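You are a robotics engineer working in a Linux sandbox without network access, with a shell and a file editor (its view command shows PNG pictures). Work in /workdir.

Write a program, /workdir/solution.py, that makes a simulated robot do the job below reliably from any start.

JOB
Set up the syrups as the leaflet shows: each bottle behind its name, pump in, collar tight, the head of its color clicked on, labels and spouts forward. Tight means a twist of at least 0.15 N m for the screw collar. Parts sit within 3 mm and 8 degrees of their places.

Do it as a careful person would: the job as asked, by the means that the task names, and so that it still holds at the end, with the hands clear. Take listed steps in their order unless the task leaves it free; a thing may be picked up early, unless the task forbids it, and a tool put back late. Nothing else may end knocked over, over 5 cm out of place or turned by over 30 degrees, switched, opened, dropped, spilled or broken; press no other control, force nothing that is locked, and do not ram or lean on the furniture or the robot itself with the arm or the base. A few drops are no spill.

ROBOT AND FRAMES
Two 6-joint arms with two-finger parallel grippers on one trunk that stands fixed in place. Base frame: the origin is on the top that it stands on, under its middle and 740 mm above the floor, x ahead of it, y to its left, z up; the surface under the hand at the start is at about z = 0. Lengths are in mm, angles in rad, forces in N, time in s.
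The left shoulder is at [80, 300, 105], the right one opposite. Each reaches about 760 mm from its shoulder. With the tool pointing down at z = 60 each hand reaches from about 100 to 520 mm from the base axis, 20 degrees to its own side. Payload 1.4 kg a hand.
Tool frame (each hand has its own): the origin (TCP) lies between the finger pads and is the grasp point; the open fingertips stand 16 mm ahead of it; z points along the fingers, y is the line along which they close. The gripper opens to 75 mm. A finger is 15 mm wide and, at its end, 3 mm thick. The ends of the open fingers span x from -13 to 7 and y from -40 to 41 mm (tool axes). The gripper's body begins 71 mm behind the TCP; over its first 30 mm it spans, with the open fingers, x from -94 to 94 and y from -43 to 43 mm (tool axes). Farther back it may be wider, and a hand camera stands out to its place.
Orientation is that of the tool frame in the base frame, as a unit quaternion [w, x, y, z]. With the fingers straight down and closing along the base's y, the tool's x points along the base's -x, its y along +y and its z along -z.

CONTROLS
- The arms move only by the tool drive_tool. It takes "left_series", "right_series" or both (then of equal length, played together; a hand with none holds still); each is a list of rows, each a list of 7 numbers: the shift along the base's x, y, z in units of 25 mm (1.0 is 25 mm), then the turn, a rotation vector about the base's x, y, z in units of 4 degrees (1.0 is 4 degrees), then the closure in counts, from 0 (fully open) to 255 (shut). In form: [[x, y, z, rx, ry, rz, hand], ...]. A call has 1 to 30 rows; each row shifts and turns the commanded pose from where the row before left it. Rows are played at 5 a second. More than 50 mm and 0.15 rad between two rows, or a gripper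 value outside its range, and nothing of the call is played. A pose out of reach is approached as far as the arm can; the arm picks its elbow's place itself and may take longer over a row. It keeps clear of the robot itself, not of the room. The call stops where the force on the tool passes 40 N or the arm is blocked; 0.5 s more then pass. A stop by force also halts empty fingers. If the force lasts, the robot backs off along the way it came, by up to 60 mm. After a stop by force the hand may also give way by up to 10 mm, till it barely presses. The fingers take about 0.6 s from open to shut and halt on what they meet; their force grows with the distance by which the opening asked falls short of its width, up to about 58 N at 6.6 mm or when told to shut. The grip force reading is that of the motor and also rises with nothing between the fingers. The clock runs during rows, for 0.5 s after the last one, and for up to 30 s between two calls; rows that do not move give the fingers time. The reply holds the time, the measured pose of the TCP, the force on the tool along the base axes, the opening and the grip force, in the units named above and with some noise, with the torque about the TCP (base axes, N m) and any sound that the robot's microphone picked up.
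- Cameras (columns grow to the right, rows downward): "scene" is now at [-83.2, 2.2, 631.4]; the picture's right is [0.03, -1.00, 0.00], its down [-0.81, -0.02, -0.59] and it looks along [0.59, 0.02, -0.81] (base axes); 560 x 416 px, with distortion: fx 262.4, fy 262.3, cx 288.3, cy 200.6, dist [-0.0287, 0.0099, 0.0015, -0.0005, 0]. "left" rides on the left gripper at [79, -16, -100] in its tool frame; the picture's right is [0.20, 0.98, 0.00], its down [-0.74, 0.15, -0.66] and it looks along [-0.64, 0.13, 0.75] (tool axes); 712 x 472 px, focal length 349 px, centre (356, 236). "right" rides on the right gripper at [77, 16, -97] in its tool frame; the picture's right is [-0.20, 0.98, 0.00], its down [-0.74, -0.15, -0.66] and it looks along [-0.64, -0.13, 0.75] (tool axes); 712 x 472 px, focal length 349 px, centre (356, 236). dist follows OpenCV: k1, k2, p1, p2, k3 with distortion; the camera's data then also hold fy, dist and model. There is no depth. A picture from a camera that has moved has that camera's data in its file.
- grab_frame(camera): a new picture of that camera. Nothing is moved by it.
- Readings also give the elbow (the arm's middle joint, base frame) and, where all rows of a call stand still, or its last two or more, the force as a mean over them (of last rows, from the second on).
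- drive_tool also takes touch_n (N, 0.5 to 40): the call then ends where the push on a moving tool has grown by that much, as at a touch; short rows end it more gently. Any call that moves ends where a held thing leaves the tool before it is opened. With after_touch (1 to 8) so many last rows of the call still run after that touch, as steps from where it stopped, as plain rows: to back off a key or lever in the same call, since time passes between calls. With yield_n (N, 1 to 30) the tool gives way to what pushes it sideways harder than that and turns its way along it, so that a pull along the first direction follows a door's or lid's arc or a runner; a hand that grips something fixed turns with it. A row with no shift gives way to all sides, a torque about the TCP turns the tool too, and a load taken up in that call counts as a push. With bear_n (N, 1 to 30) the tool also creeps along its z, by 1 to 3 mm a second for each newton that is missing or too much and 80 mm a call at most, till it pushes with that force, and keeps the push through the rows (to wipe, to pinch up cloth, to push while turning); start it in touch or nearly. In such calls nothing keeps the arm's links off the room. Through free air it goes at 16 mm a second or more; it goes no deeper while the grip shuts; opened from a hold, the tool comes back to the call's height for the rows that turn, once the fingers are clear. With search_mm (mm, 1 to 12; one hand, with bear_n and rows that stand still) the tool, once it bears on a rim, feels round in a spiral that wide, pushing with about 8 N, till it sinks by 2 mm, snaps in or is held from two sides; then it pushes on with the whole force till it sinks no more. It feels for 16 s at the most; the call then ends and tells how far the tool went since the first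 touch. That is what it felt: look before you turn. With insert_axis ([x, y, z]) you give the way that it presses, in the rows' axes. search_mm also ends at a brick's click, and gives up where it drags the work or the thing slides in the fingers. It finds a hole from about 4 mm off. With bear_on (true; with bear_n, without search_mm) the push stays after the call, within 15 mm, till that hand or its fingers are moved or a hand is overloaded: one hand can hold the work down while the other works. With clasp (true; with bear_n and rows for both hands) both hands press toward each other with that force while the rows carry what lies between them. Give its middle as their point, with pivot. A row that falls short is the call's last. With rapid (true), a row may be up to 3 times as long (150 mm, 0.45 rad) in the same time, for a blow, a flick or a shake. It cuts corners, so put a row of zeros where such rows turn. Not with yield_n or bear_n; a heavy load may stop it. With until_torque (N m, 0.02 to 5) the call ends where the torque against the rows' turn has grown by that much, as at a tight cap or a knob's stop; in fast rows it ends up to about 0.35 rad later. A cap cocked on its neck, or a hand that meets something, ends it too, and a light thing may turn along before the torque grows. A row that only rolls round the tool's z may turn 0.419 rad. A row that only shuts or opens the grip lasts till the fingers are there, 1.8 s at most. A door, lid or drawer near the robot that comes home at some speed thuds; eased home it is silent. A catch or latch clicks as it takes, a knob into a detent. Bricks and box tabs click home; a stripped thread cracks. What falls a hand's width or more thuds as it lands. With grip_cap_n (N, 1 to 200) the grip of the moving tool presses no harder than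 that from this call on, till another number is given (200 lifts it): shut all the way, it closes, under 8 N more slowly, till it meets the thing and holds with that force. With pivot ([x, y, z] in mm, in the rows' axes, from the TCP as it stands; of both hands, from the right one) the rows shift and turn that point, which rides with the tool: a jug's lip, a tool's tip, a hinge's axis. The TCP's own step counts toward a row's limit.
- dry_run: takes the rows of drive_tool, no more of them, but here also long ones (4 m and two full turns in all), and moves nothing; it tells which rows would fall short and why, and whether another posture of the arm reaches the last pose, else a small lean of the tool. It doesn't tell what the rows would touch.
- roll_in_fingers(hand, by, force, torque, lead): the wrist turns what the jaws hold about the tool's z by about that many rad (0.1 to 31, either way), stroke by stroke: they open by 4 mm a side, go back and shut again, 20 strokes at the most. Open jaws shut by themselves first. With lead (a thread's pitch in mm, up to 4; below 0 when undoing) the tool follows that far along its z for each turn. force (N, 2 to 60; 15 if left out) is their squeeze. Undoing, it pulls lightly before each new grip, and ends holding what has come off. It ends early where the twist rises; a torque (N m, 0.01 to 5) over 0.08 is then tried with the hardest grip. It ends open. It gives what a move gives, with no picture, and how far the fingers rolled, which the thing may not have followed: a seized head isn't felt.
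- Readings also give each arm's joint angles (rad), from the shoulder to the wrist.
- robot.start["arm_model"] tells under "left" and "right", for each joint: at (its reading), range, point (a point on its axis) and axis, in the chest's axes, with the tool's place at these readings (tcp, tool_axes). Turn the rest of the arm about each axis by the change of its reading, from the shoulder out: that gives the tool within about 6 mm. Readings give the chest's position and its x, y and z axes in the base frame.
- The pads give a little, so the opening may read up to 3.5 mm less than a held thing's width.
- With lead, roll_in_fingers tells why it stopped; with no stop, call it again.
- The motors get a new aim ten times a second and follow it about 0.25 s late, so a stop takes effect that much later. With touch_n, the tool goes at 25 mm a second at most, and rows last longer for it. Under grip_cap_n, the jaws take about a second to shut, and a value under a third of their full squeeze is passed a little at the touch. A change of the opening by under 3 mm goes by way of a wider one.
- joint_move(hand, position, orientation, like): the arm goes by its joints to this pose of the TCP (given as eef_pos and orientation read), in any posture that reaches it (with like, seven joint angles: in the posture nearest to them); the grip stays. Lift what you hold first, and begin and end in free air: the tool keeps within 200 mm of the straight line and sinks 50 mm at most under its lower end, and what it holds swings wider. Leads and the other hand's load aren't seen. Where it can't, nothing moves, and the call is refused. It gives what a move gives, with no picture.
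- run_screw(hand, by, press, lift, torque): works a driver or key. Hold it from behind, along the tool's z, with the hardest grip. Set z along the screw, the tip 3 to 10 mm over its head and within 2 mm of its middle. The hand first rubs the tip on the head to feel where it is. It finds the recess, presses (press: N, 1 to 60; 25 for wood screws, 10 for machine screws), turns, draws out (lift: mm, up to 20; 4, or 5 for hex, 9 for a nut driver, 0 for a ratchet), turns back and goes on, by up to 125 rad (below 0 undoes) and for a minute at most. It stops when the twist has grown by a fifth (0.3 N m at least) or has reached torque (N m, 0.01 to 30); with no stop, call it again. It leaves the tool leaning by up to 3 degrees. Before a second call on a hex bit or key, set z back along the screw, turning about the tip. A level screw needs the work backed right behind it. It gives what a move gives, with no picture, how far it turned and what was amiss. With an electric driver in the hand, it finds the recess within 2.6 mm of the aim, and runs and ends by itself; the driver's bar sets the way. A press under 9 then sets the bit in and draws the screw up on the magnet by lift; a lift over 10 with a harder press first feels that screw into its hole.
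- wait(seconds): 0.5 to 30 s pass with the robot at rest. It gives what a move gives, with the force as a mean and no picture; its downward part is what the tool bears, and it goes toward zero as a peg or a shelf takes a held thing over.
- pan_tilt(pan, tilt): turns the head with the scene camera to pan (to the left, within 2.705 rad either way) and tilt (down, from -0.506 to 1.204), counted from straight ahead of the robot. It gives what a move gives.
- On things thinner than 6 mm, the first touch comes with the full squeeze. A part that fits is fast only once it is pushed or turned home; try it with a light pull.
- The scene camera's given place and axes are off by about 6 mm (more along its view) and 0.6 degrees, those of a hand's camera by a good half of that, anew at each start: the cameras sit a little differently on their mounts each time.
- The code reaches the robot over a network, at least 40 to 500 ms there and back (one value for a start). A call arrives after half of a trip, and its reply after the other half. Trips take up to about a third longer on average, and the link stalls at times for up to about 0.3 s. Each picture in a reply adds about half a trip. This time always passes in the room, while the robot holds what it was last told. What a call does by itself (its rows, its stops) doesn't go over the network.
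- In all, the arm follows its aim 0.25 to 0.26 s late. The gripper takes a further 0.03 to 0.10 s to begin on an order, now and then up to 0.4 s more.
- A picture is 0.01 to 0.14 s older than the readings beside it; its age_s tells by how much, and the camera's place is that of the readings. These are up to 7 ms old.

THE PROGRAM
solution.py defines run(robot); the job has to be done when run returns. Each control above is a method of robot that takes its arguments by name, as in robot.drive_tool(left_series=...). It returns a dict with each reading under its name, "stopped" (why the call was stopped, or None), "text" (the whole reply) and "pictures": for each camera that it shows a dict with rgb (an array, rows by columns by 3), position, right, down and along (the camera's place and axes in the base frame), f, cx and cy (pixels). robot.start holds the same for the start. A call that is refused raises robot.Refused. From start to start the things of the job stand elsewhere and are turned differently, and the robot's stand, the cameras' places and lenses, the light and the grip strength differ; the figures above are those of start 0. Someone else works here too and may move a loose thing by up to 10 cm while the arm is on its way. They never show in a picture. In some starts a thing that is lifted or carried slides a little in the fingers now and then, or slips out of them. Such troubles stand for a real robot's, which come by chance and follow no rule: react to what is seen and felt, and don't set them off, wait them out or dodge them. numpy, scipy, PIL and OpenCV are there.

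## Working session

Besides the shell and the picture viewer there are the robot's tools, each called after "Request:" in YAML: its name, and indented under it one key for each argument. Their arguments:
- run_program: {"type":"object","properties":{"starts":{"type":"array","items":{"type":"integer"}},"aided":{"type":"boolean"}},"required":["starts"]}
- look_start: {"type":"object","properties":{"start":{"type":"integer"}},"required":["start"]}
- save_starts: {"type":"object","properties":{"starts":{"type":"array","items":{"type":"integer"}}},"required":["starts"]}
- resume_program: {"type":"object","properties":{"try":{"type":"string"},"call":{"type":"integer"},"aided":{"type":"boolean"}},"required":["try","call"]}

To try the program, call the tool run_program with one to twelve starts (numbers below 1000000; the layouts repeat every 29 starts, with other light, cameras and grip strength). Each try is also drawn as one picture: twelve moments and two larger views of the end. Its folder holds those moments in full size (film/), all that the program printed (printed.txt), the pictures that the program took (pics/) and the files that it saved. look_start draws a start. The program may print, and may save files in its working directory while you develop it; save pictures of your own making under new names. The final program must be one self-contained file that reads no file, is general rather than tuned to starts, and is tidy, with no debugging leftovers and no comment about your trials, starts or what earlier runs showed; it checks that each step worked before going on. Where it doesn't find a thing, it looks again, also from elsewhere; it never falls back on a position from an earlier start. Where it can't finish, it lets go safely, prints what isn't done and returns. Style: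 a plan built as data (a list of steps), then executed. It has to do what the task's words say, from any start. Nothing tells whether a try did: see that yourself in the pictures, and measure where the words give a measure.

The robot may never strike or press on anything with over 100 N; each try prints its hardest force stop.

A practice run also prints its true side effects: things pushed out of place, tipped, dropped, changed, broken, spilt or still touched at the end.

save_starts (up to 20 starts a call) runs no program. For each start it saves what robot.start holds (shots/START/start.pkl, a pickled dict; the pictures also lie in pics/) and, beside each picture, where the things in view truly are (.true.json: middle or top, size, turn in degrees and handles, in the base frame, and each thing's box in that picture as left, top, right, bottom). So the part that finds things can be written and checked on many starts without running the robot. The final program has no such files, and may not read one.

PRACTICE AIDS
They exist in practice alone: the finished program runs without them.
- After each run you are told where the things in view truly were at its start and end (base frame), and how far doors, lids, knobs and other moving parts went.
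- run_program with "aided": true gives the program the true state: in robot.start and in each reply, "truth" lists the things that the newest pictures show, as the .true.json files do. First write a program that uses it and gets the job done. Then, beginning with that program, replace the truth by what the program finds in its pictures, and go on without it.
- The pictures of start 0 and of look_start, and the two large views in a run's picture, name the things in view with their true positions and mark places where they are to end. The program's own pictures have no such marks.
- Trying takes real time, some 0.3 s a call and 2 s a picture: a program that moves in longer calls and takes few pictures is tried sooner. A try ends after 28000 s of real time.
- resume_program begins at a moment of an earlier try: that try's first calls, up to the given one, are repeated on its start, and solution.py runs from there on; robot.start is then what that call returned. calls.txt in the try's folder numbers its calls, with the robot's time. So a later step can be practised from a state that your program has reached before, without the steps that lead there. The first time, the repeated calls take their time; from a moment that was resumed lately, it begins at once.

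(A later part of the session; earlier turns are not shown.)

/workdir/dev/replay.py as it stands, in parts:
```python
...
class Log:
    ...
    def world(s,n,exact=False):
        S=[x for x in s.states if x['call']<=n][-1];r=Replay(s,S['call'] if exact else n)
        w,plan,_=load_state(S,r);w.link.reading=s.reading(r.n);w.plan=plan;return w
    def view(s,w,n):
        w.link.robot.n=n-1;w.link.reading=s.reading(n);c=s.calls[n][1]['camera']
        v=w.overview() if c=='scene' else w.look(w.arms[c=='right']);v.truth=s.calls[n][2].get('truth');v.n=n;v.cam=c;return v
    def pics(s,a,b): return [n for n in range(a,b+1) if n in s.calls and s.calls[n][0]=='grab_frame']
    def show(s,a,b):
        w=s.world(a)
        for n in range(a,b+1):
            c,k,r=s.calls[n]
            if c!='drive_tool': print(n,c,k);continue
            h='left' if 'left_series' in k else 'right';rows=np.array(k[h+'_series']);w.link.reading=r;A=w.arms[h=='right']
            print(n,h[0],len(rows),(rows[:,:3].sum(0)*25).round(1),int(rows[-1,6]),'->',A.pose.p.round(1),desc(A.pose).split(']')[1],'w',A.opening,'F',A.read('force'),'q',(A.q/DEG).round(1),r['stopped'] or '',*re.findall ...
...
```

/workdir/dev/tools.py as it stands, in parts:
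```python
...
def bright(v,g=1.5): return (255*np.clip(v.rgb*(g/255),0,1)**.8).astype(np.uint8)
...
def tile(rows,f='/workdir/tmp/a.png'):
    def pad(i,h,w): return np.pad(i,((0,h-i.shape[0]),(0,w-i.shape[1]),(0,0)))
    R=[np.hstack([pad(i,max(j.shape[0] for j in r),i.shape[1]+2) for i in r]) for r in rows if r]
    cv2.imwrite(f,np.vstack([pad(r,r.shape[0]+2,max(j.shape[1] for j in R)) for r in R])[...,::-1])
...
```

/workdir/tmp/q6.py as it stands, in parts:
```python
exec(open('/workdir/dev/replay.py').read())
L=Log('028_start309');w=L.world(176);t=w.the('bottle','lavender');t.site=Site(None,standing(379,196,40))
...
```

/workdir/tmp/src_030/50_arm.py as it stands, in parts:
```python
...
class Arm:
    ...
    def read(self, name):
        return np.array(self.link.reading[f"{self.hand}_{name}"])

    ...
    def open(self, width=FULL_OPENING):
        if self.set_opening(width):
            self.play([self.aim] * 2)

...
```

View /workdir/runs/030_start354/film.png

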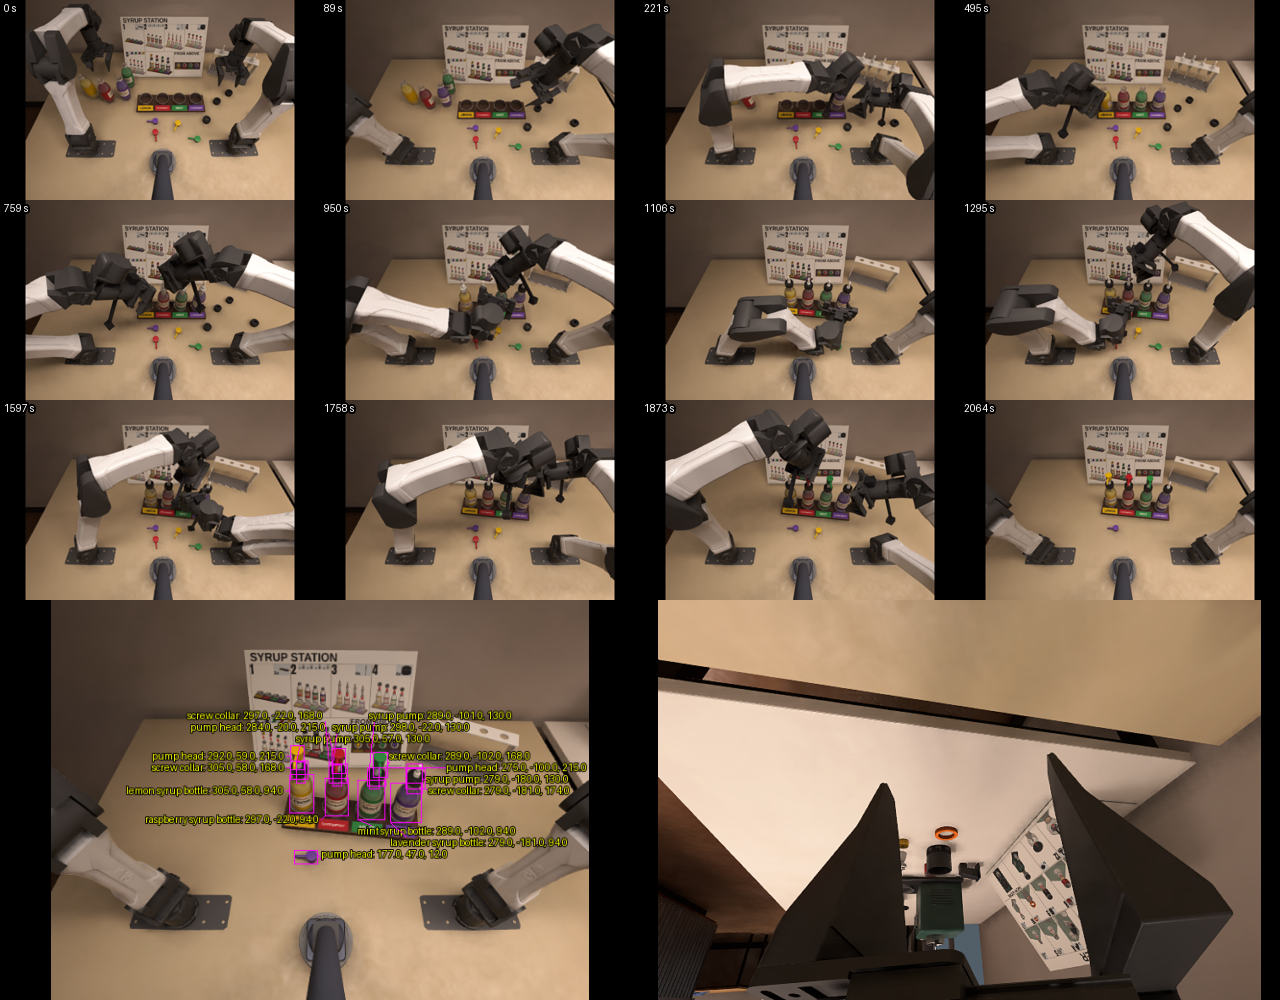

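```bash
cd /workdir; cat > tmp/r1.py <<'E'
exec(open('/workdir/dev/replay.py').read())
np.set_printoptions(suppress=True,linewidth=200,precision=1)
rows=[]
for run,a,b in (('030_start354',676,694),('030_start364',726,748)):
    L=Log(run);L.show(a,b);w=L.world(a)
    ims=[]
    for n in L.pics(a,b):
        v=L.view(w,n);im=bright(v,1.5);im=np.ascontiguousarray(im[::-1,::-1]) if v.tool else im
        im=cv2.resize(im,(420,290));cv2.putText(im,'%d %s'%(n,v.cam),(5,20),0,.7,(255,255,0),2);ims.append(im)
    ims=ims[:8] if '354' in run else ims[1:9]
    rows+=[ims[:4],ims[4:8]]
tile(rows)
E
rm -f tmp/a.png; python tmp/r1.py 2>&1 | cut -c1-200 | head -60
```

```text
676 l 1 [ 0.5 -0.6 -2.2] 255 -> [274.2  83.7 182.7]  h-40 t32 w 34.3 F [-0.4 -0.2  7.5] q [-45.  -10.2 103.1  53.9  -1.2  -5.3] 
677 l 1 [-0.6 -0.4 -2.1] 255 -> [275.1  83.2 182.4]  h-40 t32 w 34.3 F [-2.2  0.6 11. ] q [-44.9 -10.2 103.2  53.6  -1.2  -5.3] 
678 l 4 [-1.1  4.2  2.5] 255 -> [275.1  83.7 183. ]  h-40 t32 w 33.8 F [-3.7  2.7  0. ] q [-44.9 -10.5 103.4  53.4  -1.3  -5.3] 
679 l 2 [-0.  0. -0.] 61 -> [274.9  83.5 183.5]  h-40 t32 w 57.4 F [-0.5 -0.4  0.3] q [-45.  -10.5 103.3  53.5  -1.3  -5.3] 
680 l 8 [-22.6  19.1  46.9] 61 -> [252.3 101.6 227.3]  h-40 t32 w 57.4 F [ 1.   0.3 -3.6] q [-45.6 -13.3  94.9  65.3  -1.5  -5.7] 
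681 grab_frame {'camera': 'left'}
682 grab_frame {'camera': 'right'}
683 grab_frame {'camera': 'scene'}
684 r 28 [  -6.8 -595.8   57. ] 0 -> [ 174.8 -543.9  234.7]  h-65 t16 w 74.9 F [ 1.8 -0.6  1.2] q [-64.9  -0.6  78.1  81.9   2.5  -1. ] 
685 l 2 [-0.  0. -0.] 23 -> [251.9 102.  228.7]  h-40 t32 w 68.2 F [ 2.2 -0.7  0.9] q [-45.6 -13.7  95.   65.1  -1.4  -5.6] 
686 l 24 [ -25.1 -246.5 -101.4] 23 -> [ 230.9 -146.2  123.7]  h-16 t95 w 68.2 F [1.8 5.6 2.8] q [-88.   32.5 119.6 -78.2 -70.8  12.5] 
687 grab_frame {'camera': 'left'}
688 wait {'seconds': 1.0}
689 grab_frame {'camera': 'scene'}
690 l 2 [ 0.1 -0.1 -0.1] 0 -> [ 230.4 -146.6  123.5]  h-16 t95 w 74.9 F [0.2 4.  3.1] q [-88.1  32.6 119.6 -78.4 -70.8  12.3] 
691 r 23 [  48.6  302.5 -160.7] 0 -> [ 211.4 -252.2   78.1]  h65 t50 w 74.9 F [ 1.6 -1.9  1.6] q [-21.2 -38.  145.6  64.8 -47.7 -85.8] 
692 grab_frame {'camera': 'left'}
693 grab_frame {'camera': 'right'}
694 grab_frame {'camera': 'scene'}
726 grab_frame {'camera': 'left'}
727 grab_frame {'camera': 'right'}
728 grab_frame {'camera': 'scene'}
729 r 2 [-0. -0. -0.] 61 -> [ 352.4 -181.4  228.8]  h20 t30 w 57.0 F [-0.4  0.2 -2.5] q [20.5 -7.2 89.  63.8 -1.2  0.9] 
730 r 25 [ 123.  -116.1 -167.2] 61 -> [ 471.  -293.2   69.5]  h-90 t30 w 57.0 F [-7.3 -1.4 -0.3] q [ 6.  31.  77.2 71.1 29.5 97. ] 
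731 grab_frame {'camera': 'right'}
732 r 8 [ -1.6 -36.6 -47.4] 61 -> [ 469.3 -326.8   22.9]  h-90 t32 w 57.0 F [-1.3  1.   2.5] q [ 1.7 31.8 87.  58.7 30.9 92.2] 
733 r 2 [ 0.5  2.6 -0.3] 61 -> [ 469.6 -325.3   22.1]  h-90 t32 w 57.0 F [-4.2 -0.9  1. ] q [ 1.9 32.  86.8 58.7 30.9 92.3] 
734 grab_frame {'camera': 'right'}
735 r 3 [-0. -0. -0.] 255 -> [ 471.9 -325.7   21.5]  h-90 t32 w 34.4 F [6.2 1.1 4.5] q [ 1.9 32.2 86.6 58.4 31.1 92.5] 
736 r 7 [-1.8  0.1 36.9] 255 -> [ 469.2 -325.2   54.1]  h-90 t32 w 34.4 F [ 1.6  0.4 -3.2] q [ 2.  30.6 81.5 65.8 31.1 92.6] 
737 l 6 [-17.2  59.8   0.2] 0 -> [291.1 -14.1 211.7]  h-52 t50 w 74.7 F [ 3.1 -3.1  4. ] q [-52.2  -6.3 102.6  33.9   2.   -4.5] 
738 grab_frame {'camera': 'left'}
739 r 23 [-95.3 242.3 210.4] 255 -> [374.4 -95.1 261.6]  h30 t31 w 34.4 F [ 0.2 -1.1  1.7] q [32.8  8.1 65.7 70.8  0.8  2.1] 
740 r 2 [ 1.6  2.5 -3.6] 255 -> [375.9 -92.7 255.1]  h30 t31 w 34.4 F [-1.9 -1.2 -4.2] q [33.   7.7 67.9 68.9  0.8  2.2] 
741 grab_frame {'camera': 'left'}
742 grab_frame {'camera': 'right'}
743 wait {'seconds': 1.0}
744 grab_frame {'camera': 'scene'}
745 l 11 [ 51.3  91.2 -74.6] 0 -> [346.9  76.6 138.7]  h-90 t36 w 74.7 F [-2.4  0.  -2.1] q [-28.5   9.5  93.3  58.8  33.3  52.5] 
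746 grab_frame {'camera': 'left'}
747 grab_frame {'camera': 'right'}
748 grab_frame {'camera': 'scene'}
```

View /workdir/tmp/a.png

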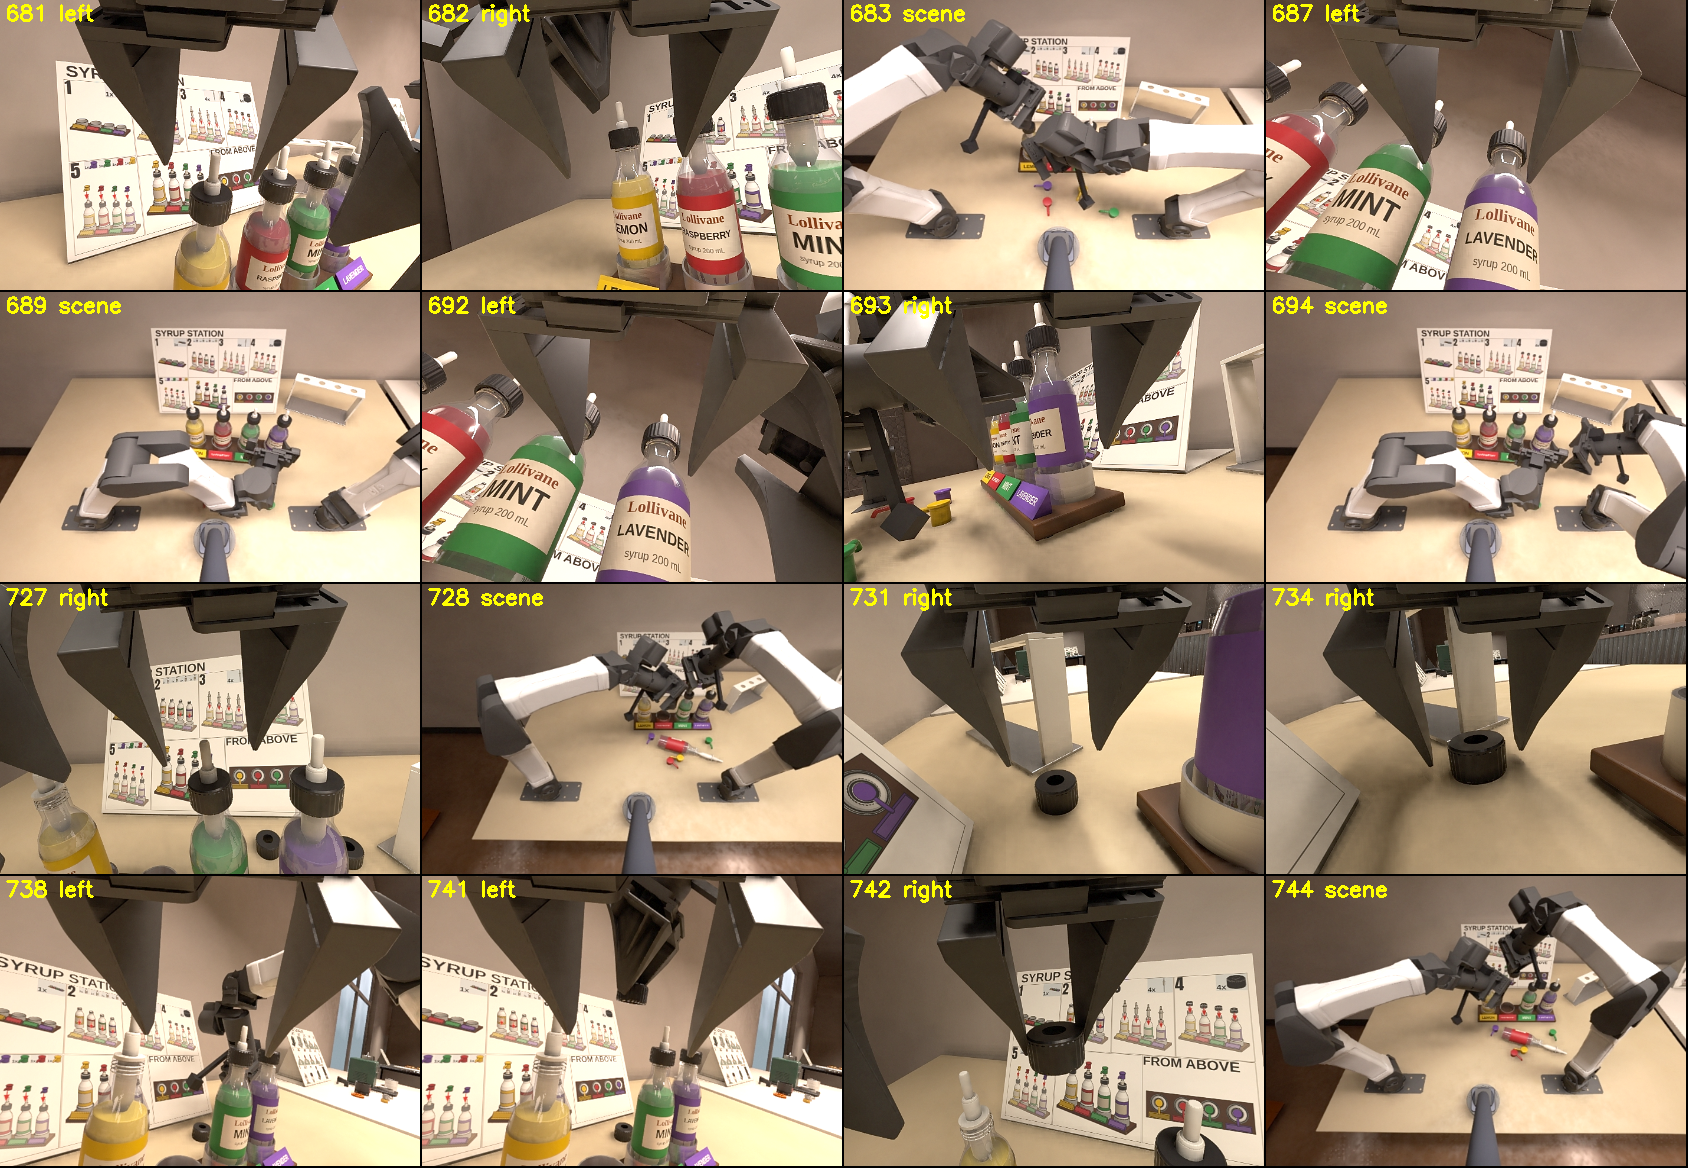

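```bash
cd /workdir; cat > tmp/r2.py <<'E'
exec(open('/workdir/dev/replay.py').read())
np.set_printoptions(suppress=True,linewidth=200,precision=1)
L=Log('030_start364');w=L.world(613);ims=[]
L.show(612,622);L.show(636,650);L.show(683,695)
for n in L.pics(610,700):
    v=L.view(w,n);im=bright(v,1.5);im=np.ascontiguousarray(im[::-1,::-1]) if v.tool else im
    im=cv2.resize(im,(300,200));cv2.putText(im,'%d %s'%(n,v.cam),(5,20),0,.7,(255,255,0),2);ims.append(im)
print([ (n,re.findall('heard.*|sound.*',r['text'])) for n,(c,k,r) in L.calls.items() if n<760 and re.findall('heard|sound',r.get('text',''))])
tile([ims[i:i+6] for i in range(0,24,6)])
E
rm -f tmp/a.png; python tmp/r2.py 2>&1 | grep -v grab_ | cut -c1-260 | head -60
```

```text
612 wait {'seconds': 1.0}
613 r 5 [ 0.3 -0.  10.8] 255 -> [ 384.2 -249.9  257.2]  h10 t33 w 35.0 F [ 1.6 -1.3  1.8] q [ 6.5 -4.2 80.3 66.9 -3.  -3.2] 
615 r 18 [ -51.  -244.7 -198.4] 255 -> [ 332.4 -481.1   56.4]  h-30 t32 w 35.0 F [ 0.8 -1.3  2.5] q [-37.4  -5.5 128.1  20.9  -4.7  -6.6] 
616 l 17 [ -39.4 -196.2 -125.1] 0 -> [ 243.3 -313.6   28.5]  h-76 t43 w 74.4 F [-3.5  5.8 12.6] q [-69.8  71.2  21.3  45.5  12.2  -4.3] 
617 l 5 [15.9  7.1 31.4] 0 -> [ 252.7 -290.8   44.4]  h-77 t45 w 74.7 F [-5.1 11.1  4.2] q [-69.5  55.3  49.7  30.6   8.7   0.8] 
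618 r 2 [ 1.7  1.  -4.9] 255 -> [ 333.8 -480.7   52.1]  h-30 t32 w 35.0 F [-0.1 -0.4  2.9] q [-37.2  -5.  128.7  19.7  -4.6  -5.9] 
621 r 4 [-4.6  3.9 -7.2] 255 -> [ 328.7 -477.5   40.6]  h-30 t38 w 35.0 F [ 3.3 -3.4  0.8] q [-37.6  -9.2 137.6   9.5  -5.3  -6.3] 
636 r 2 [-0.  0. -0.] 57 -> [ 331.1 -480.1   20.3]  h-30 t40 w 58.0 F [-1.2  0.6  2.5] q [-37.7  -7.3 142.5   0.3  -5.1  -6.3] 
637 r 8 [-31.2  20.4  42. ] 57 -> [ 301.7 -462.1   61.7]  h-30 t40 w 58.0 F [ 0.9  0.3 -3.5] q [-38.7 -20.8 141.8  14.5  -6.   -6.9] 
639 r 2 [-0.  0. -0.] 61 -> [ 301.8 -462.2   62.2]  h-30 t40 w 58.0 F [ 1.4  0.1 -1.6] q [-38.7 -20.8 141.7  14.6  -6.   -6.9] 
640 r 6 [6.5 1.3 4.2] 61 -> [ 307.2 -460.2   69.9]  h-40 t32 w 58.0 F [-2.7  1.8 -1.6] q [-34.6 -13.5 131.2  26.4   2.4   4.2] 
642 r 8 [ 25.1 -22.  -47.5] 61 -> [ 328.5 -479.6   20.6]  h-40 t30 w 58.0 F [-3.2  3.2 -0.5] q [-35.6  -1.3 132.2  14.8   2.1   4.1] 
643 r 2 [-0.5  0.5  0.7] 61 -> [ 331.5 -481.4   23.7]  h-40 t30 w 58.0 F [-2.   1.9 -0.8] q [-35.5  -1.3 131.6  14.9   2.    3.8] 
645 r 3 [-0.  0. -0.] 255 -> [ 331.9 -481.6   23.6]  h-40 t30 w 34.2 F [ 2.9 -1.8  3.1] q [-35.5  -1.2 131.5  14.8   2.    3.8] 
646 r 7 [ 0.2  0.4 36.8] 255 -> [ 331.3 -481.4   58.2]  h-40 t30 w 34.2 F [ 0.1 -1.  -4.5] q [-35.5  -4.4 125.9  23.8   2.1   3.9] 
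647 l 13 [ 58.1 137.4 133.2] 0 -> [ 310.  -150.7  169. ]  h-65 t64 w 74.7 F [ 3.7 -6.1  1.3] q [-58.3  12.7 101.6   2.1   7.8   0.1] 
649 r 19 [ 49.4 241.3 202.3] 255 -> [ 376.4 -252.3  262.1]  h10 t30 w 34.2 F [2.8 1.5 2.4] q [ 6.6 -3.  77.  71.3 -2.4 -3. ] 
684 r 2 [-0. -0. -0.] 61 -> [ 352.6 -256.3  231. ]  h10 t31 w 57.0 F [ 1.4  0.8 -2.1] q [  6.2 -11.4  92.2  64.2  -2.5  -2.8] 
685 r 12 [-119.   -77.5 -162.9] 61 -> [ 229.5 -328.8   70.1]  h-40 t31 w 57.0 F [1.3 1.  0.8] q [ -2.9 -42.9 145.2  48.2  17.8  32.9] 
687 r 8 [ 20.5 -21.2 -48.3] 61 -> [ 249.4 -348.5   22. ]  h-40 t31 w 57.0 F [-0.2  1.5  2.8] q [-11.1 -34.9 153.7  29.6  13.6  25.4] 
689 r 3 [-0.  0. -0.] 255 -> [ 249.2 -349.    21.3]  h-40 t31 w 34.1 F [2.9 0.8 2. ] q [-11.4 -34.8 153.9  29.3  13.4  25.1] 
690 r 7 [-2.2  0.6 36.1] 255 -> [ 250.6 -348.7   56.7]  h-40 t31 w 34.1 F [ 0.2 -1.2 -3.6] q [-11.  -36.9 146.5  38.4  13.6  25.1] 
691 l 8 [-1.9 75.2 40. ] 0 -> [311.6 -77.8 213. ]  h-64 t51 w 74.7 F [ 1.4 -1.9 -0.9] q [-52.3   7.5  88.5  33.9  11.8   3.4] 
693 r 17 [126.1 184.2 204.9] 255 -> [ 378.2 -172.8  261.8]  h20 t31 w 34.1 F [-4.4 -0.6 -4.9] q [20.5  0.9 73.6 70.2 -1.   0.6] 
694 r 3 [-4.4 -1.8 -5.9] 255 -> [ 371.4 -173.8  255.2]  h20 t30 w 34.1 F [1.3 0.6 0.5] q [21.  -0.1 75.8 70.2 -0.6  0.8] 
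[]
```

View /workdir/tmp/a.png

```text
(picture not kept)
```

```bash
cd /workdir; cat src/45_space.py; cat src/50_arm.py
```

```text
# ------------------------------------------------------------------ solids

@dataclass(frozen=True)
class Block:
    """A prism about its middle: half its sizes, and the radius of its upright edges."""
    pose: Pose
    half: np.ndarray
    rounding: float = 0.0

    def placed(self, pose):
        return Block(pose @ self.pose, self.half, self.rounding)


def box(x, y, z):
    low, high = np.array([x, y, z], float).T
    return Block(Pose((low + high) / 2), (high - low) / 2)


def drum(radius, low, high, x=0.0, y=0.0):
    return Block(Pose(vec(x, y, (low + high) / 2)), vec(radius, radius, (high - low) / 2), radius)


def outline_spheres(blocks):
    """Small spheres (x, y, z, radius) spread over the blocks' sides."""
    ring = np.array([toward(a) for a in np.arange(6) * np.pi / 3])
    points = np.vstack([block.pose(ring * block.half + z * UP) for block in blocks
                        for z in np.linspace(-1, 1, int(block.half[2] / 11) + 2) * block.half[2]])
    return np.column_stack([points, np.full(len(points), 2.0)])


class Solids:
    """Blocks, packed for many questions at once."""

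    def __init__(self, blocks):
        self.middles = np.array([b.pose.p for b in blocks], np.float32)
        self.axes = np.array([b.pose.R.T for b in blocks], np.float32)
        self.halves = np.array([b.half for b in blocks], np.float32).T[..., None]
        self.roundings = np.array([b.rounding for b in blocks], np.float32)[:, None]

    def _local(self, points):
        """The points in each block's frame, by axis, block and point."""
        return np.moveaxis(self.axes @ (np.asarray(points, np.float32).T - self.middles[..., None]), 1, 0)

    def distance(self, points):
        """From each point to the nearest solid; below zero inside."""
        x, y, z = abs(self._local(points)) - self.halves

        def outside(a, b):
            return np.sqrt(np.maximum(a, 0) ** 2 + np.maximum(b, 0) ** 2) + np.minimum(np.maximum(a, b), 0)

        return outside(outside(x + self.roundings, y + self.roundings) - self.roundings, z).min(0)

    def hide(self, view, points):
        """Which points lie in a block or behind a block or an arm, as a view shows them."""
        eye = view.camera.p
        start = self._local(eye[None])
        ray = self._local(points) - start
        ray[abs(ray) < 1e-4] = 1e-4
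        middle, half = -start / ray, self.halves / abs(ray)
        enter, leave = np.maximum((middle - half).max(0), 0), np.minimum((middle + half).min(0), 1)
        closest = np.clip(-(start[:2] * ray[:2]).sum(0) / (ray[:2] ** 2).sum(0), enter, leave)
        in_drum = ((start[:2] + closest * ray[:2]) ** 2).sum(0) < self.roundings ** 2
        hidden = ((enter < leave) & (in_drum | (self.roundings == 0))).any(0)
        ray, centres = points - eye, view.arms[:, :3] - eye
        along, lengths = centres @ ray.T, norm(ray) ** 2
        closest = np.clip(along / lengths, 0, 1)
        apart = norm(centres)[:, None] ** 2 - 2 * closest * along + closest ** 2 * lengths
        return hidden | (apart < (view.arms[:, 3:] + 2) ** 2).any(0)


def sphere_distance(points, spheres):
    return (cdist(points, spheres[:, :3]) - spheres[:, 3]).min(1)


# Spheres (x, y, z, radius) in the tool frame; a finger's y counts from its inner face.
FINGER_SPHERES = np.array([
    (3, 1.5, 13, 3), (-4, 1.5, 13, 3), (2, 2, 4, 4), (-9, 2, 4, 4),
    (1, 3, -6, 5), (-9, 3, -6, 5), (-19, 2, -6, 5), (-1, 5, -18, 7), (-14, 4, -18, 7), (-28, 3, -18, 7),
    (-3, 9, -33, 10), (-20, 7, -33, 10), (-38, 5, -33, 10),
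    (-6, 13, -52, 14), (-30, 12, -52, 14), (-55, 10, -52, 14), (-74, 10, -63, 13)])
PALM_SPHERES = np.array([(x, y, -74, 16) for x in (-7, -31, -55, -79) for y in (-35, -12, 12, 35)]
                        + [(-44, 0, z, 35) for z in (-105, -135, -170)]
                        + [(0, 0, -122, 15), (28, 0, -119, 15), (56, 0, -114, 19)], float)
FINGERTIPS = 8          # the first spheres of a body, which may come close to the table
UPPER_ARM_SPHERES = 5   # its last ones


def body_spheres(model, q, opening):
    """The true pose of the tool, and spheres that hold the whole arm."""
    tool, (_, shoulder, elbow, wrist, hand, _), axes = chain(np.zeros(3), q + model.errors[:6])
    finger = FINGER_SPHERES + (0, opening / 2, 0, 0)
    on_tool = np.vstack([np.stack([finger, finger * (1, -1, 1, 1)], 1).reshape(-1, 4), PALM_SPHERES,
                         np.r_[model.mount()((0, 0, -12)), 22]])
    rise = elbow + FOREARM_RISE * unit(np.cross(wrist - elbow, axes[2]))
    links = ([(hand - 52 * axes[4], 40), (wrist, 46), ((wrist + hand) / 2 - 38 * axes[4], 42)]
             + [(wrist + t * (rise - wrist), 38 + 8 * t) for t in (0.2, 0.4, 0.6, 0.8, 0.95)] + [(elbow, 62)]
             + [(shoulder + t * (elbow - shoulder), 42) for t in (0, 0.2, 0.4, 0.6, 0.8)])
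    foot = model.foot()
    centres = foot(np.vstack([tool(on_tool[:, :3]), [centre for centre, _ in links]]))
    return foot @ tool, np.column_stack([centres, np.r_[on_tool[:, 3], [r for _, r in links]]])


HAND_SPHERES = 2 * len(FINGER_SPHERES) + len(PALM_SPHERES) + 1
JOINT_TRAVEL = vec(420, 420, 380, 240, 190, 110)    # about how far a joint moves the hand, mm a radian
FLIGHT_MARGIN = 20.0
# How far the robot's own control keeps the other arm from each sphere of a body.
# Anything may come close to the camera and the upper arm.
ARM_BERTHS = np.r_[np.zeros(HAND_SPHERES - 7), 10, 20, 25, [np.nan] * 4, [25] * 3, [33] * 5, 40, [np.nan] * 5]


def arm_gaps(body, others):
    """The clearance of each sphere of an arm from the other one; either may be given in several postures."""
    berths = np.nan_to_num(np.maximum(np.resize(ARM_BERTHS, (len(body), 1)), np.resize(ARM_BERTHS, len(others))))
    return (cdist(body[:, :3], others[:, :3]) - others[:, 3] - berths).min(1) - body[:, 3]


def joint_distance(q, other):
    return norm((q - other) * JOINT_TRAVEL)


def leaned_to_reach(model, pose, room=4 * DEG):
    """The pose with its fingers leaned away from the shoulder just enough to be in reach."""
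    axis = unit(np.cross(pose.p - model.base, UP))
    for lean in np.arange(0, 75, 4) * DEG:
        leaned = pose.nudged(np.r_[0, 0, 0, lean * axis])
        if joint_room(model.motors_for(leaned)) > room:
            return leaned
    return None


class Space:
    """The room that an arm has among solids and the other arm's spheres.

    load: the blocks that it holds, in its tool frame."""

    def __init__(self, model, solids, others, opening, load=(), most_lean=np.pi):
        self.model, self.solids, self.others, self.opening = model, solids, others, opening
        self.load = outline_spheres(load) if load else np.zeros((0, 4))
        self.load_up = load[0].pose.R[:, 2] if load else UP
        self.most_lean = most_lean
        # The farther a part lies from the fingers, the less well its place is known.
        self.berths = np.repeat([0, 3, 8, 6, 0], [2 * len(FINGER_SPHERES), len(PALM_SPHERES), 1, 11, len(self.load)])

    def gaps(self, q):
        """The clearance of each sphere of the arm and its load, then from each snag, and from upsetting the load."""
        tool, body = body_spheres(self.model, q, self.opening)
        load, upper_arm = np.c_[tool(self.load[:, :3]), self.load[:, 3]], body[-UPPER_ARM_SPHERES:]
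        moving = np.r_[:len(body) - UPPER_ARM_SPHERES, -2, -1]
        spheres, carried = np.vstack([body[moving], load]), np.r_[-len(load):HAND_SPHERES]
        gaps = self.solids.distance(spheres[:, :3]) - self.berths
        gaps[FINGERTIPS:] = np.minimum(gaps, spheres[:, 2])[FINGERTIPS:]
        gaps[carried] = np.minimum(gaps[carried], sphere_distance(spheres[carried, :3], upper_arm))
        apart = np.r_[arm_gaps(body, self.others)[moving], sphere_distance(load[:, :3], self.others)]
        upset = (tool.R @ self.load_up)[2] < np.cos(self.most_lean) - 1e-6
        return np.r_[np.minimum(gaps - spheres[:, 3], apart), joint_distance(q, self.model.snags) / 5,
                     -1e3 if upset else 1e3]

    def strain(self, poses, least_gap=0.0, least_room=3.5 * DEG):
        """A cost that grows as poses near a solid, a joint's end or a snag; infinite where they meet one."""
        room, gaps, snags = np.pi, 1e3, 1e3
        for pose in poses:
            q = self.model.motors_for(pose)
            room = min(room, joint_room(q))
            if room < least_room:
                return np.inf
            gaps, snags = np.minimum(gaps, self.gaps(q)), np.minimum(snags, joint_distance(q, self.model.snags))
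            if gaps.min() < least_gap:
                return np.inf
        return np.sqrt(np.exp(-gaps / 4).sum()) + 2 * np.exp(-room / (5 * DEG)) + 4 * np.exp(-snags / 90).sum()

    def _waypoint(self, start, goal, near, random):
        """A posture to try for a route: round a given one, or above and behind the straight way."""
        size, local = random.choice([0.3, 0.6, 1.2]), random.random() < 0.5
        if local and self.most_lean == np.pi:
            q = near + size * random.normal(0, 110, 6) / JOINT_TRAVEL
            return q if joint_room(q) > 3 * DEG else None
        share = np.clip(random.uniform(-0.3, 1.3), 0, 1)
        pose = self.model.tool(near if local else start + share * (goal - start))
        back = unit((self.model.base - pose.p) * (1, 1, 0)) * random.uniform(-20, 150)
        shift = back + np.r_[random.normal(0, 45, 2), random.uniform(-30, 190)]
        pose = leaned_to_reach(self.model, pose.nudged(size * np.r_[shift, 0, 0, random.normal(0, 0.4)]), 3 * DEG)
        return None if pose is None else self.model.motors_for(pose)

    def route(self, start, goal, effort):
        """Closely spaced joint angles from start to goal that keep clear of everything; or None.

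        A tree of free paths grows from each end until the two meet, effort times at the most."""
        ends = [(q, self.gaps(q) - 1.5) for q in (start, goal)]

        def advance(a, b):
            """The points of a straight way up to the first hindrance, and whether there was none."""
            points, done, slack, length = [], 0.0, 0.0, joint_distance(a, b)
            while done < length:
                done = min(done + 14 + 0.6 * slack, length)
                q = a + (b - a) * done / length
                needed = np.min([gaps + 0.006 * margin * joint_distance(q, end) for end, gaps in ends], 0)
                slack = (self.gaps(q) - np.minimum(needed, margin)).min()
                if slack < 0:
                    return points, False
                points.append(q)
            return points, True

        def grow(tree, target):
            path = tree[joint_distance(np.array([path[-1] for path in tree]), target).argmin()]
            points, arrived = advance(path[-1], target)
            tree += [path + points[:count] for count in range(len(points), 0, -2)]
            return path + points, arrived

        random, trees = np.random.default_rng(0), ([[start]], [[goal]])
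        for count in range(effort):
            margin, side = np.interp(count, (150, 600), (FLIGHT_MARGIN, 9)), count % 2
            near = trees[side][random.integers(len(trees[side]))][-1]
            target = self._waypoint(start, goal, near, random) if count else start
            if target is not None:
                mine = grow(trees[side], target)[0]
                theirs, met = grow(trees[1 - side], mine[-1])
                if met:
                    break
        else:
            return None
        path = (mine + theirs[::-1])[::1 - 2 * side]
        for _ in range(40 * bool(count)):
            first, last = np.sort(random.integers(len(path), size=2))
            points, arrived = advance(path[first], path[last])
            if arrived:
                path[first + 1:last + 1] = points
        return np.vstack([np.linspace(a, b, int(joint_distance(a, b) / 14) + 2)[1:] for a, b in zip(path, path[1:])])


# ------------------------------------------------------------------ motion

FULL_OPENING = 75.0
ROW_UNITS = vec(25, 25, 25, 4 * DEG, 4 * DEG, 4 * DEG)
ROW_TURN = 0.125
BLOCKED_LAG = 12.0
STICTION = vec(0.08, 0.05, 0.08, 0.4, 0.4, 0.4) * DEG   # how far a moving joint trails its order


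def paced(path, step):
    """Rows along a path of close poses, at most step mm apart, that start and stop gently."""
    gaps = np.array([a.gap_to(b) for a, b in zip(path, path[1:])])
    angle = ROW_TURN * np.minimum(np.divide(step, 12), 1)
    marks = np.cumsum(np.r_[0, np.maximum(norm(gaps[:, :3]) / step, norm(gaps[:, 3:]) / angle) + 1e-6])
    count = int(np.ceil(marks[-1] + min(2.0, 2 * marks[-1])))
    speeds = np.minimum(np.minimum(np.arange(1, count + 1), np.arange(count, 0, -1)), 3)
    places = np.interp(np.cumsum(speeds) / speeds.sum() * marks[-1], marks, np.arange(len(path)))
    whole = np.minimum(places.astype(int), len(gaps) - 1)
    return [path[k].nudged(gaps[k] * (t - k)) for k, t in zip(whole, places)]


class Link:
    """The robot with its latest readings."""

    def __init__(self, robot):
        self.robot, self.reading = robot, robot.start
        self.snaps = 0

    def call(self, control, **arguments):
        try:
            reply = getattr(self.robot, control)(**arguments)
        except self.robot.Refused as refusal:
            raise Failure(f"{control} was refused: {refusal}") from refusal
        if "clock" in reply:
            self.reading = reply
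        self.snaps += bool(re.search(r"heard:.*(snap|click)", reply["text"]))
        return reply


class Arm:
    """Moves one hand by its true pose, as the arm's model gives it."""

    def __init__(self, link, hand):
        self.link, self.hand = link, hand
        self.side = 1 if hand == "left" else -1
        self.model = ArmModel(link.reading, hand)
        self.closure = 0
        self.take_reading_as_order()

    def take_reading_as_order(self):
        self.order, self.aimed, self.drag = read_pose(self.link.reading, self.hand), self.q, np.zeros(6)

    def trim_order(self):
        """The rows are relative, so their sum drifts; in free air the reading tells where it has got to."""
        gap = chain(self.model.base, self.aimed)[0].gap_to(read_pose(self.link.reading, self.hand))
        self.order = self.order.nudged(0.25 * gap)
        if norm(gap[:3]) > 8 or norm(gap[3:]) > 3 * DEG:
            self.take_reading_as_order()

    def snagged(self, why):
        """Note the posture as one to keep away from. Gives the failure to raise."""
        self.model.snags = np.vstack([self.model.snags, self.q])
        return Failure(f"the {self.hand} arm was stopped: {why}")

    def read(self, name):
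        return np.array(self.link.reading[f"{self.hand}_{name}"])

    @property
    def opening(self):
        return float(self.read("gripper_width"))

    @property
    def q(self):
        return solve_joints(self.model.base, read_pose(self.link.reading, self.hand))

    @property
    def pose(self):
        return self.model.tool(self.q)

    @property
    def aim(self):
        return self.model.tool(self.aimed)

    def spheres(self, pose=None, opening=None):
        q = self.q if pose is None else self.model.motors_for(pose)
        if q is None:
            raise Failure(f"a pose is out of the {self.hand} arm's reach")
        return body_spheres(self.model, q, opening or self.opening)[1]

    def give(self):
        """The shift and turn of the aim that make the blocked hand press down by one newton more."""
        tool, points, axes = chain(self.model.base, self.q)
        slopes = np.hstack([np.cross(axes, tool.p - points), axes])
        return -(slopes[:, 2] / STIFFNESS) @ slopes

    def _rows(self, q):
        self.drag = np.clip(self.drag + (q - self.aimed) / (0.15 * DEG), -1, 1)
        before, self.aimed = self.order, q
        self.order = chain(self.model.base, q + self.drag * STICTION)[0]
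        gap = before.gap_to(self.order)
        count = int(max(norm(gap[:3]) / 48, norm(gap[3:]) / 0.145)) + 1
        return [(gap / count / ROW_UNITS).tolist() + [self.closure]] * count

    def _send(self, angles, options):
        """Drive through joint angles. Gives those left over where a row fell short, which ends a call."""
        rows = [(k, row) for k, q in enumerate(angles) for row in self._rows(q)]
        for first in range(0, len(rows), 30):
            series = {self.hand + "_series": [row for _, row in rows[first:first + 30]]}
            reply = self.link.call("drive_tool", **series, **options)
            if reply["stopped"]:
                slipped = "left the tool" in reply["stopped"]
                raise Failure("the grip was lost") if slipped else self.snagged(reply["stopped"])
            short = re.search(r"out of reach\D*(\d+)", reply["text"])
            if short:
                return angles[rows[first + int(short[1]) - 1][0]:]
        return []

    def play(self, poses, **options):
        """Send poses as rows, once more from one that falls short. A stop ends the motion."""
        angles = [self.model.motors_for(pose) for pose in poses]
        if min(map(joint_room, angles)) < min(0, joint_room(self.aimed) - 0.005):
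            raise Failure(f"a pose is out of the {self.hand} arm's reach")
        for _ in range(2):
            try:
                angles = self._send(angles, options)
            finally:
                if angles:
                    self.take_reading_as_order()
        if angles:
            raise self.snagged("it cannot reach a pose")

    def follow(self, path, step=30, rest=1):
        rows = paced([self.aim] + path, step)
        self.play(rows + rows[-1:] * rest)

    def line(self, goal, step=15, rest=1):
        self.follow([goal], step, rest)

    def shift(self, by, step=15, rest=1):
        self.line(self.aim.shifted(by), step, rest)

    def settle(self, goal, tolerance=0.7, point=np.zeros(3), step=15, tries=7, height_tolerance=2.0):
        """Steer by the readings until a point of the tool frame is where the goal puts it."""
        for count in range(tries):
            gap = self.pose.gap_to(goal)
            miss = goal(point) - self.pose(point)
            straight = norm(gap[3:]) < 1.2 * DEG
            if norm(miss[:2]) < tolerance and abs(miss[2]) < height_tolerance and straight:
                break
            if norm(self.aim.p - self.pose.p) > BLOCKED_LAG + 20 * self.model.load:
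                raise self.snagged("something holds the hand back")
            if count and straight:
                gap = np.r_[miss * (1, 1, abs(miss[2]) > height_tolerance / 2), 0, 0, 0]
            self.line(self.aim.nudged(gap * (0.65 if norm(miss) < 4 else 1)), step)

    def set_opening(self, width):
        """Takes effect with the next rows. Gives whether that is a change."""
        before, self.closure = self.closure, int(np.clip(255 * (1 - width / FULL_OPENING), 0, 255))
        return self.closure != before

    def open(self, width=FULL_OPENING):
        if self.set_opening(width):
            self.play([self.aim] * 2)

    def shut(self, force):
        self.set_opening(0)
        self.play([self.aim] * 3, grip_cap_n=force)
        return self.opening

    def look(self):
        picture = self.link.call("grab_frame", camera=self.hand)["pictures"][self.hand]
        return self.model.view(picture, self.opening)
```

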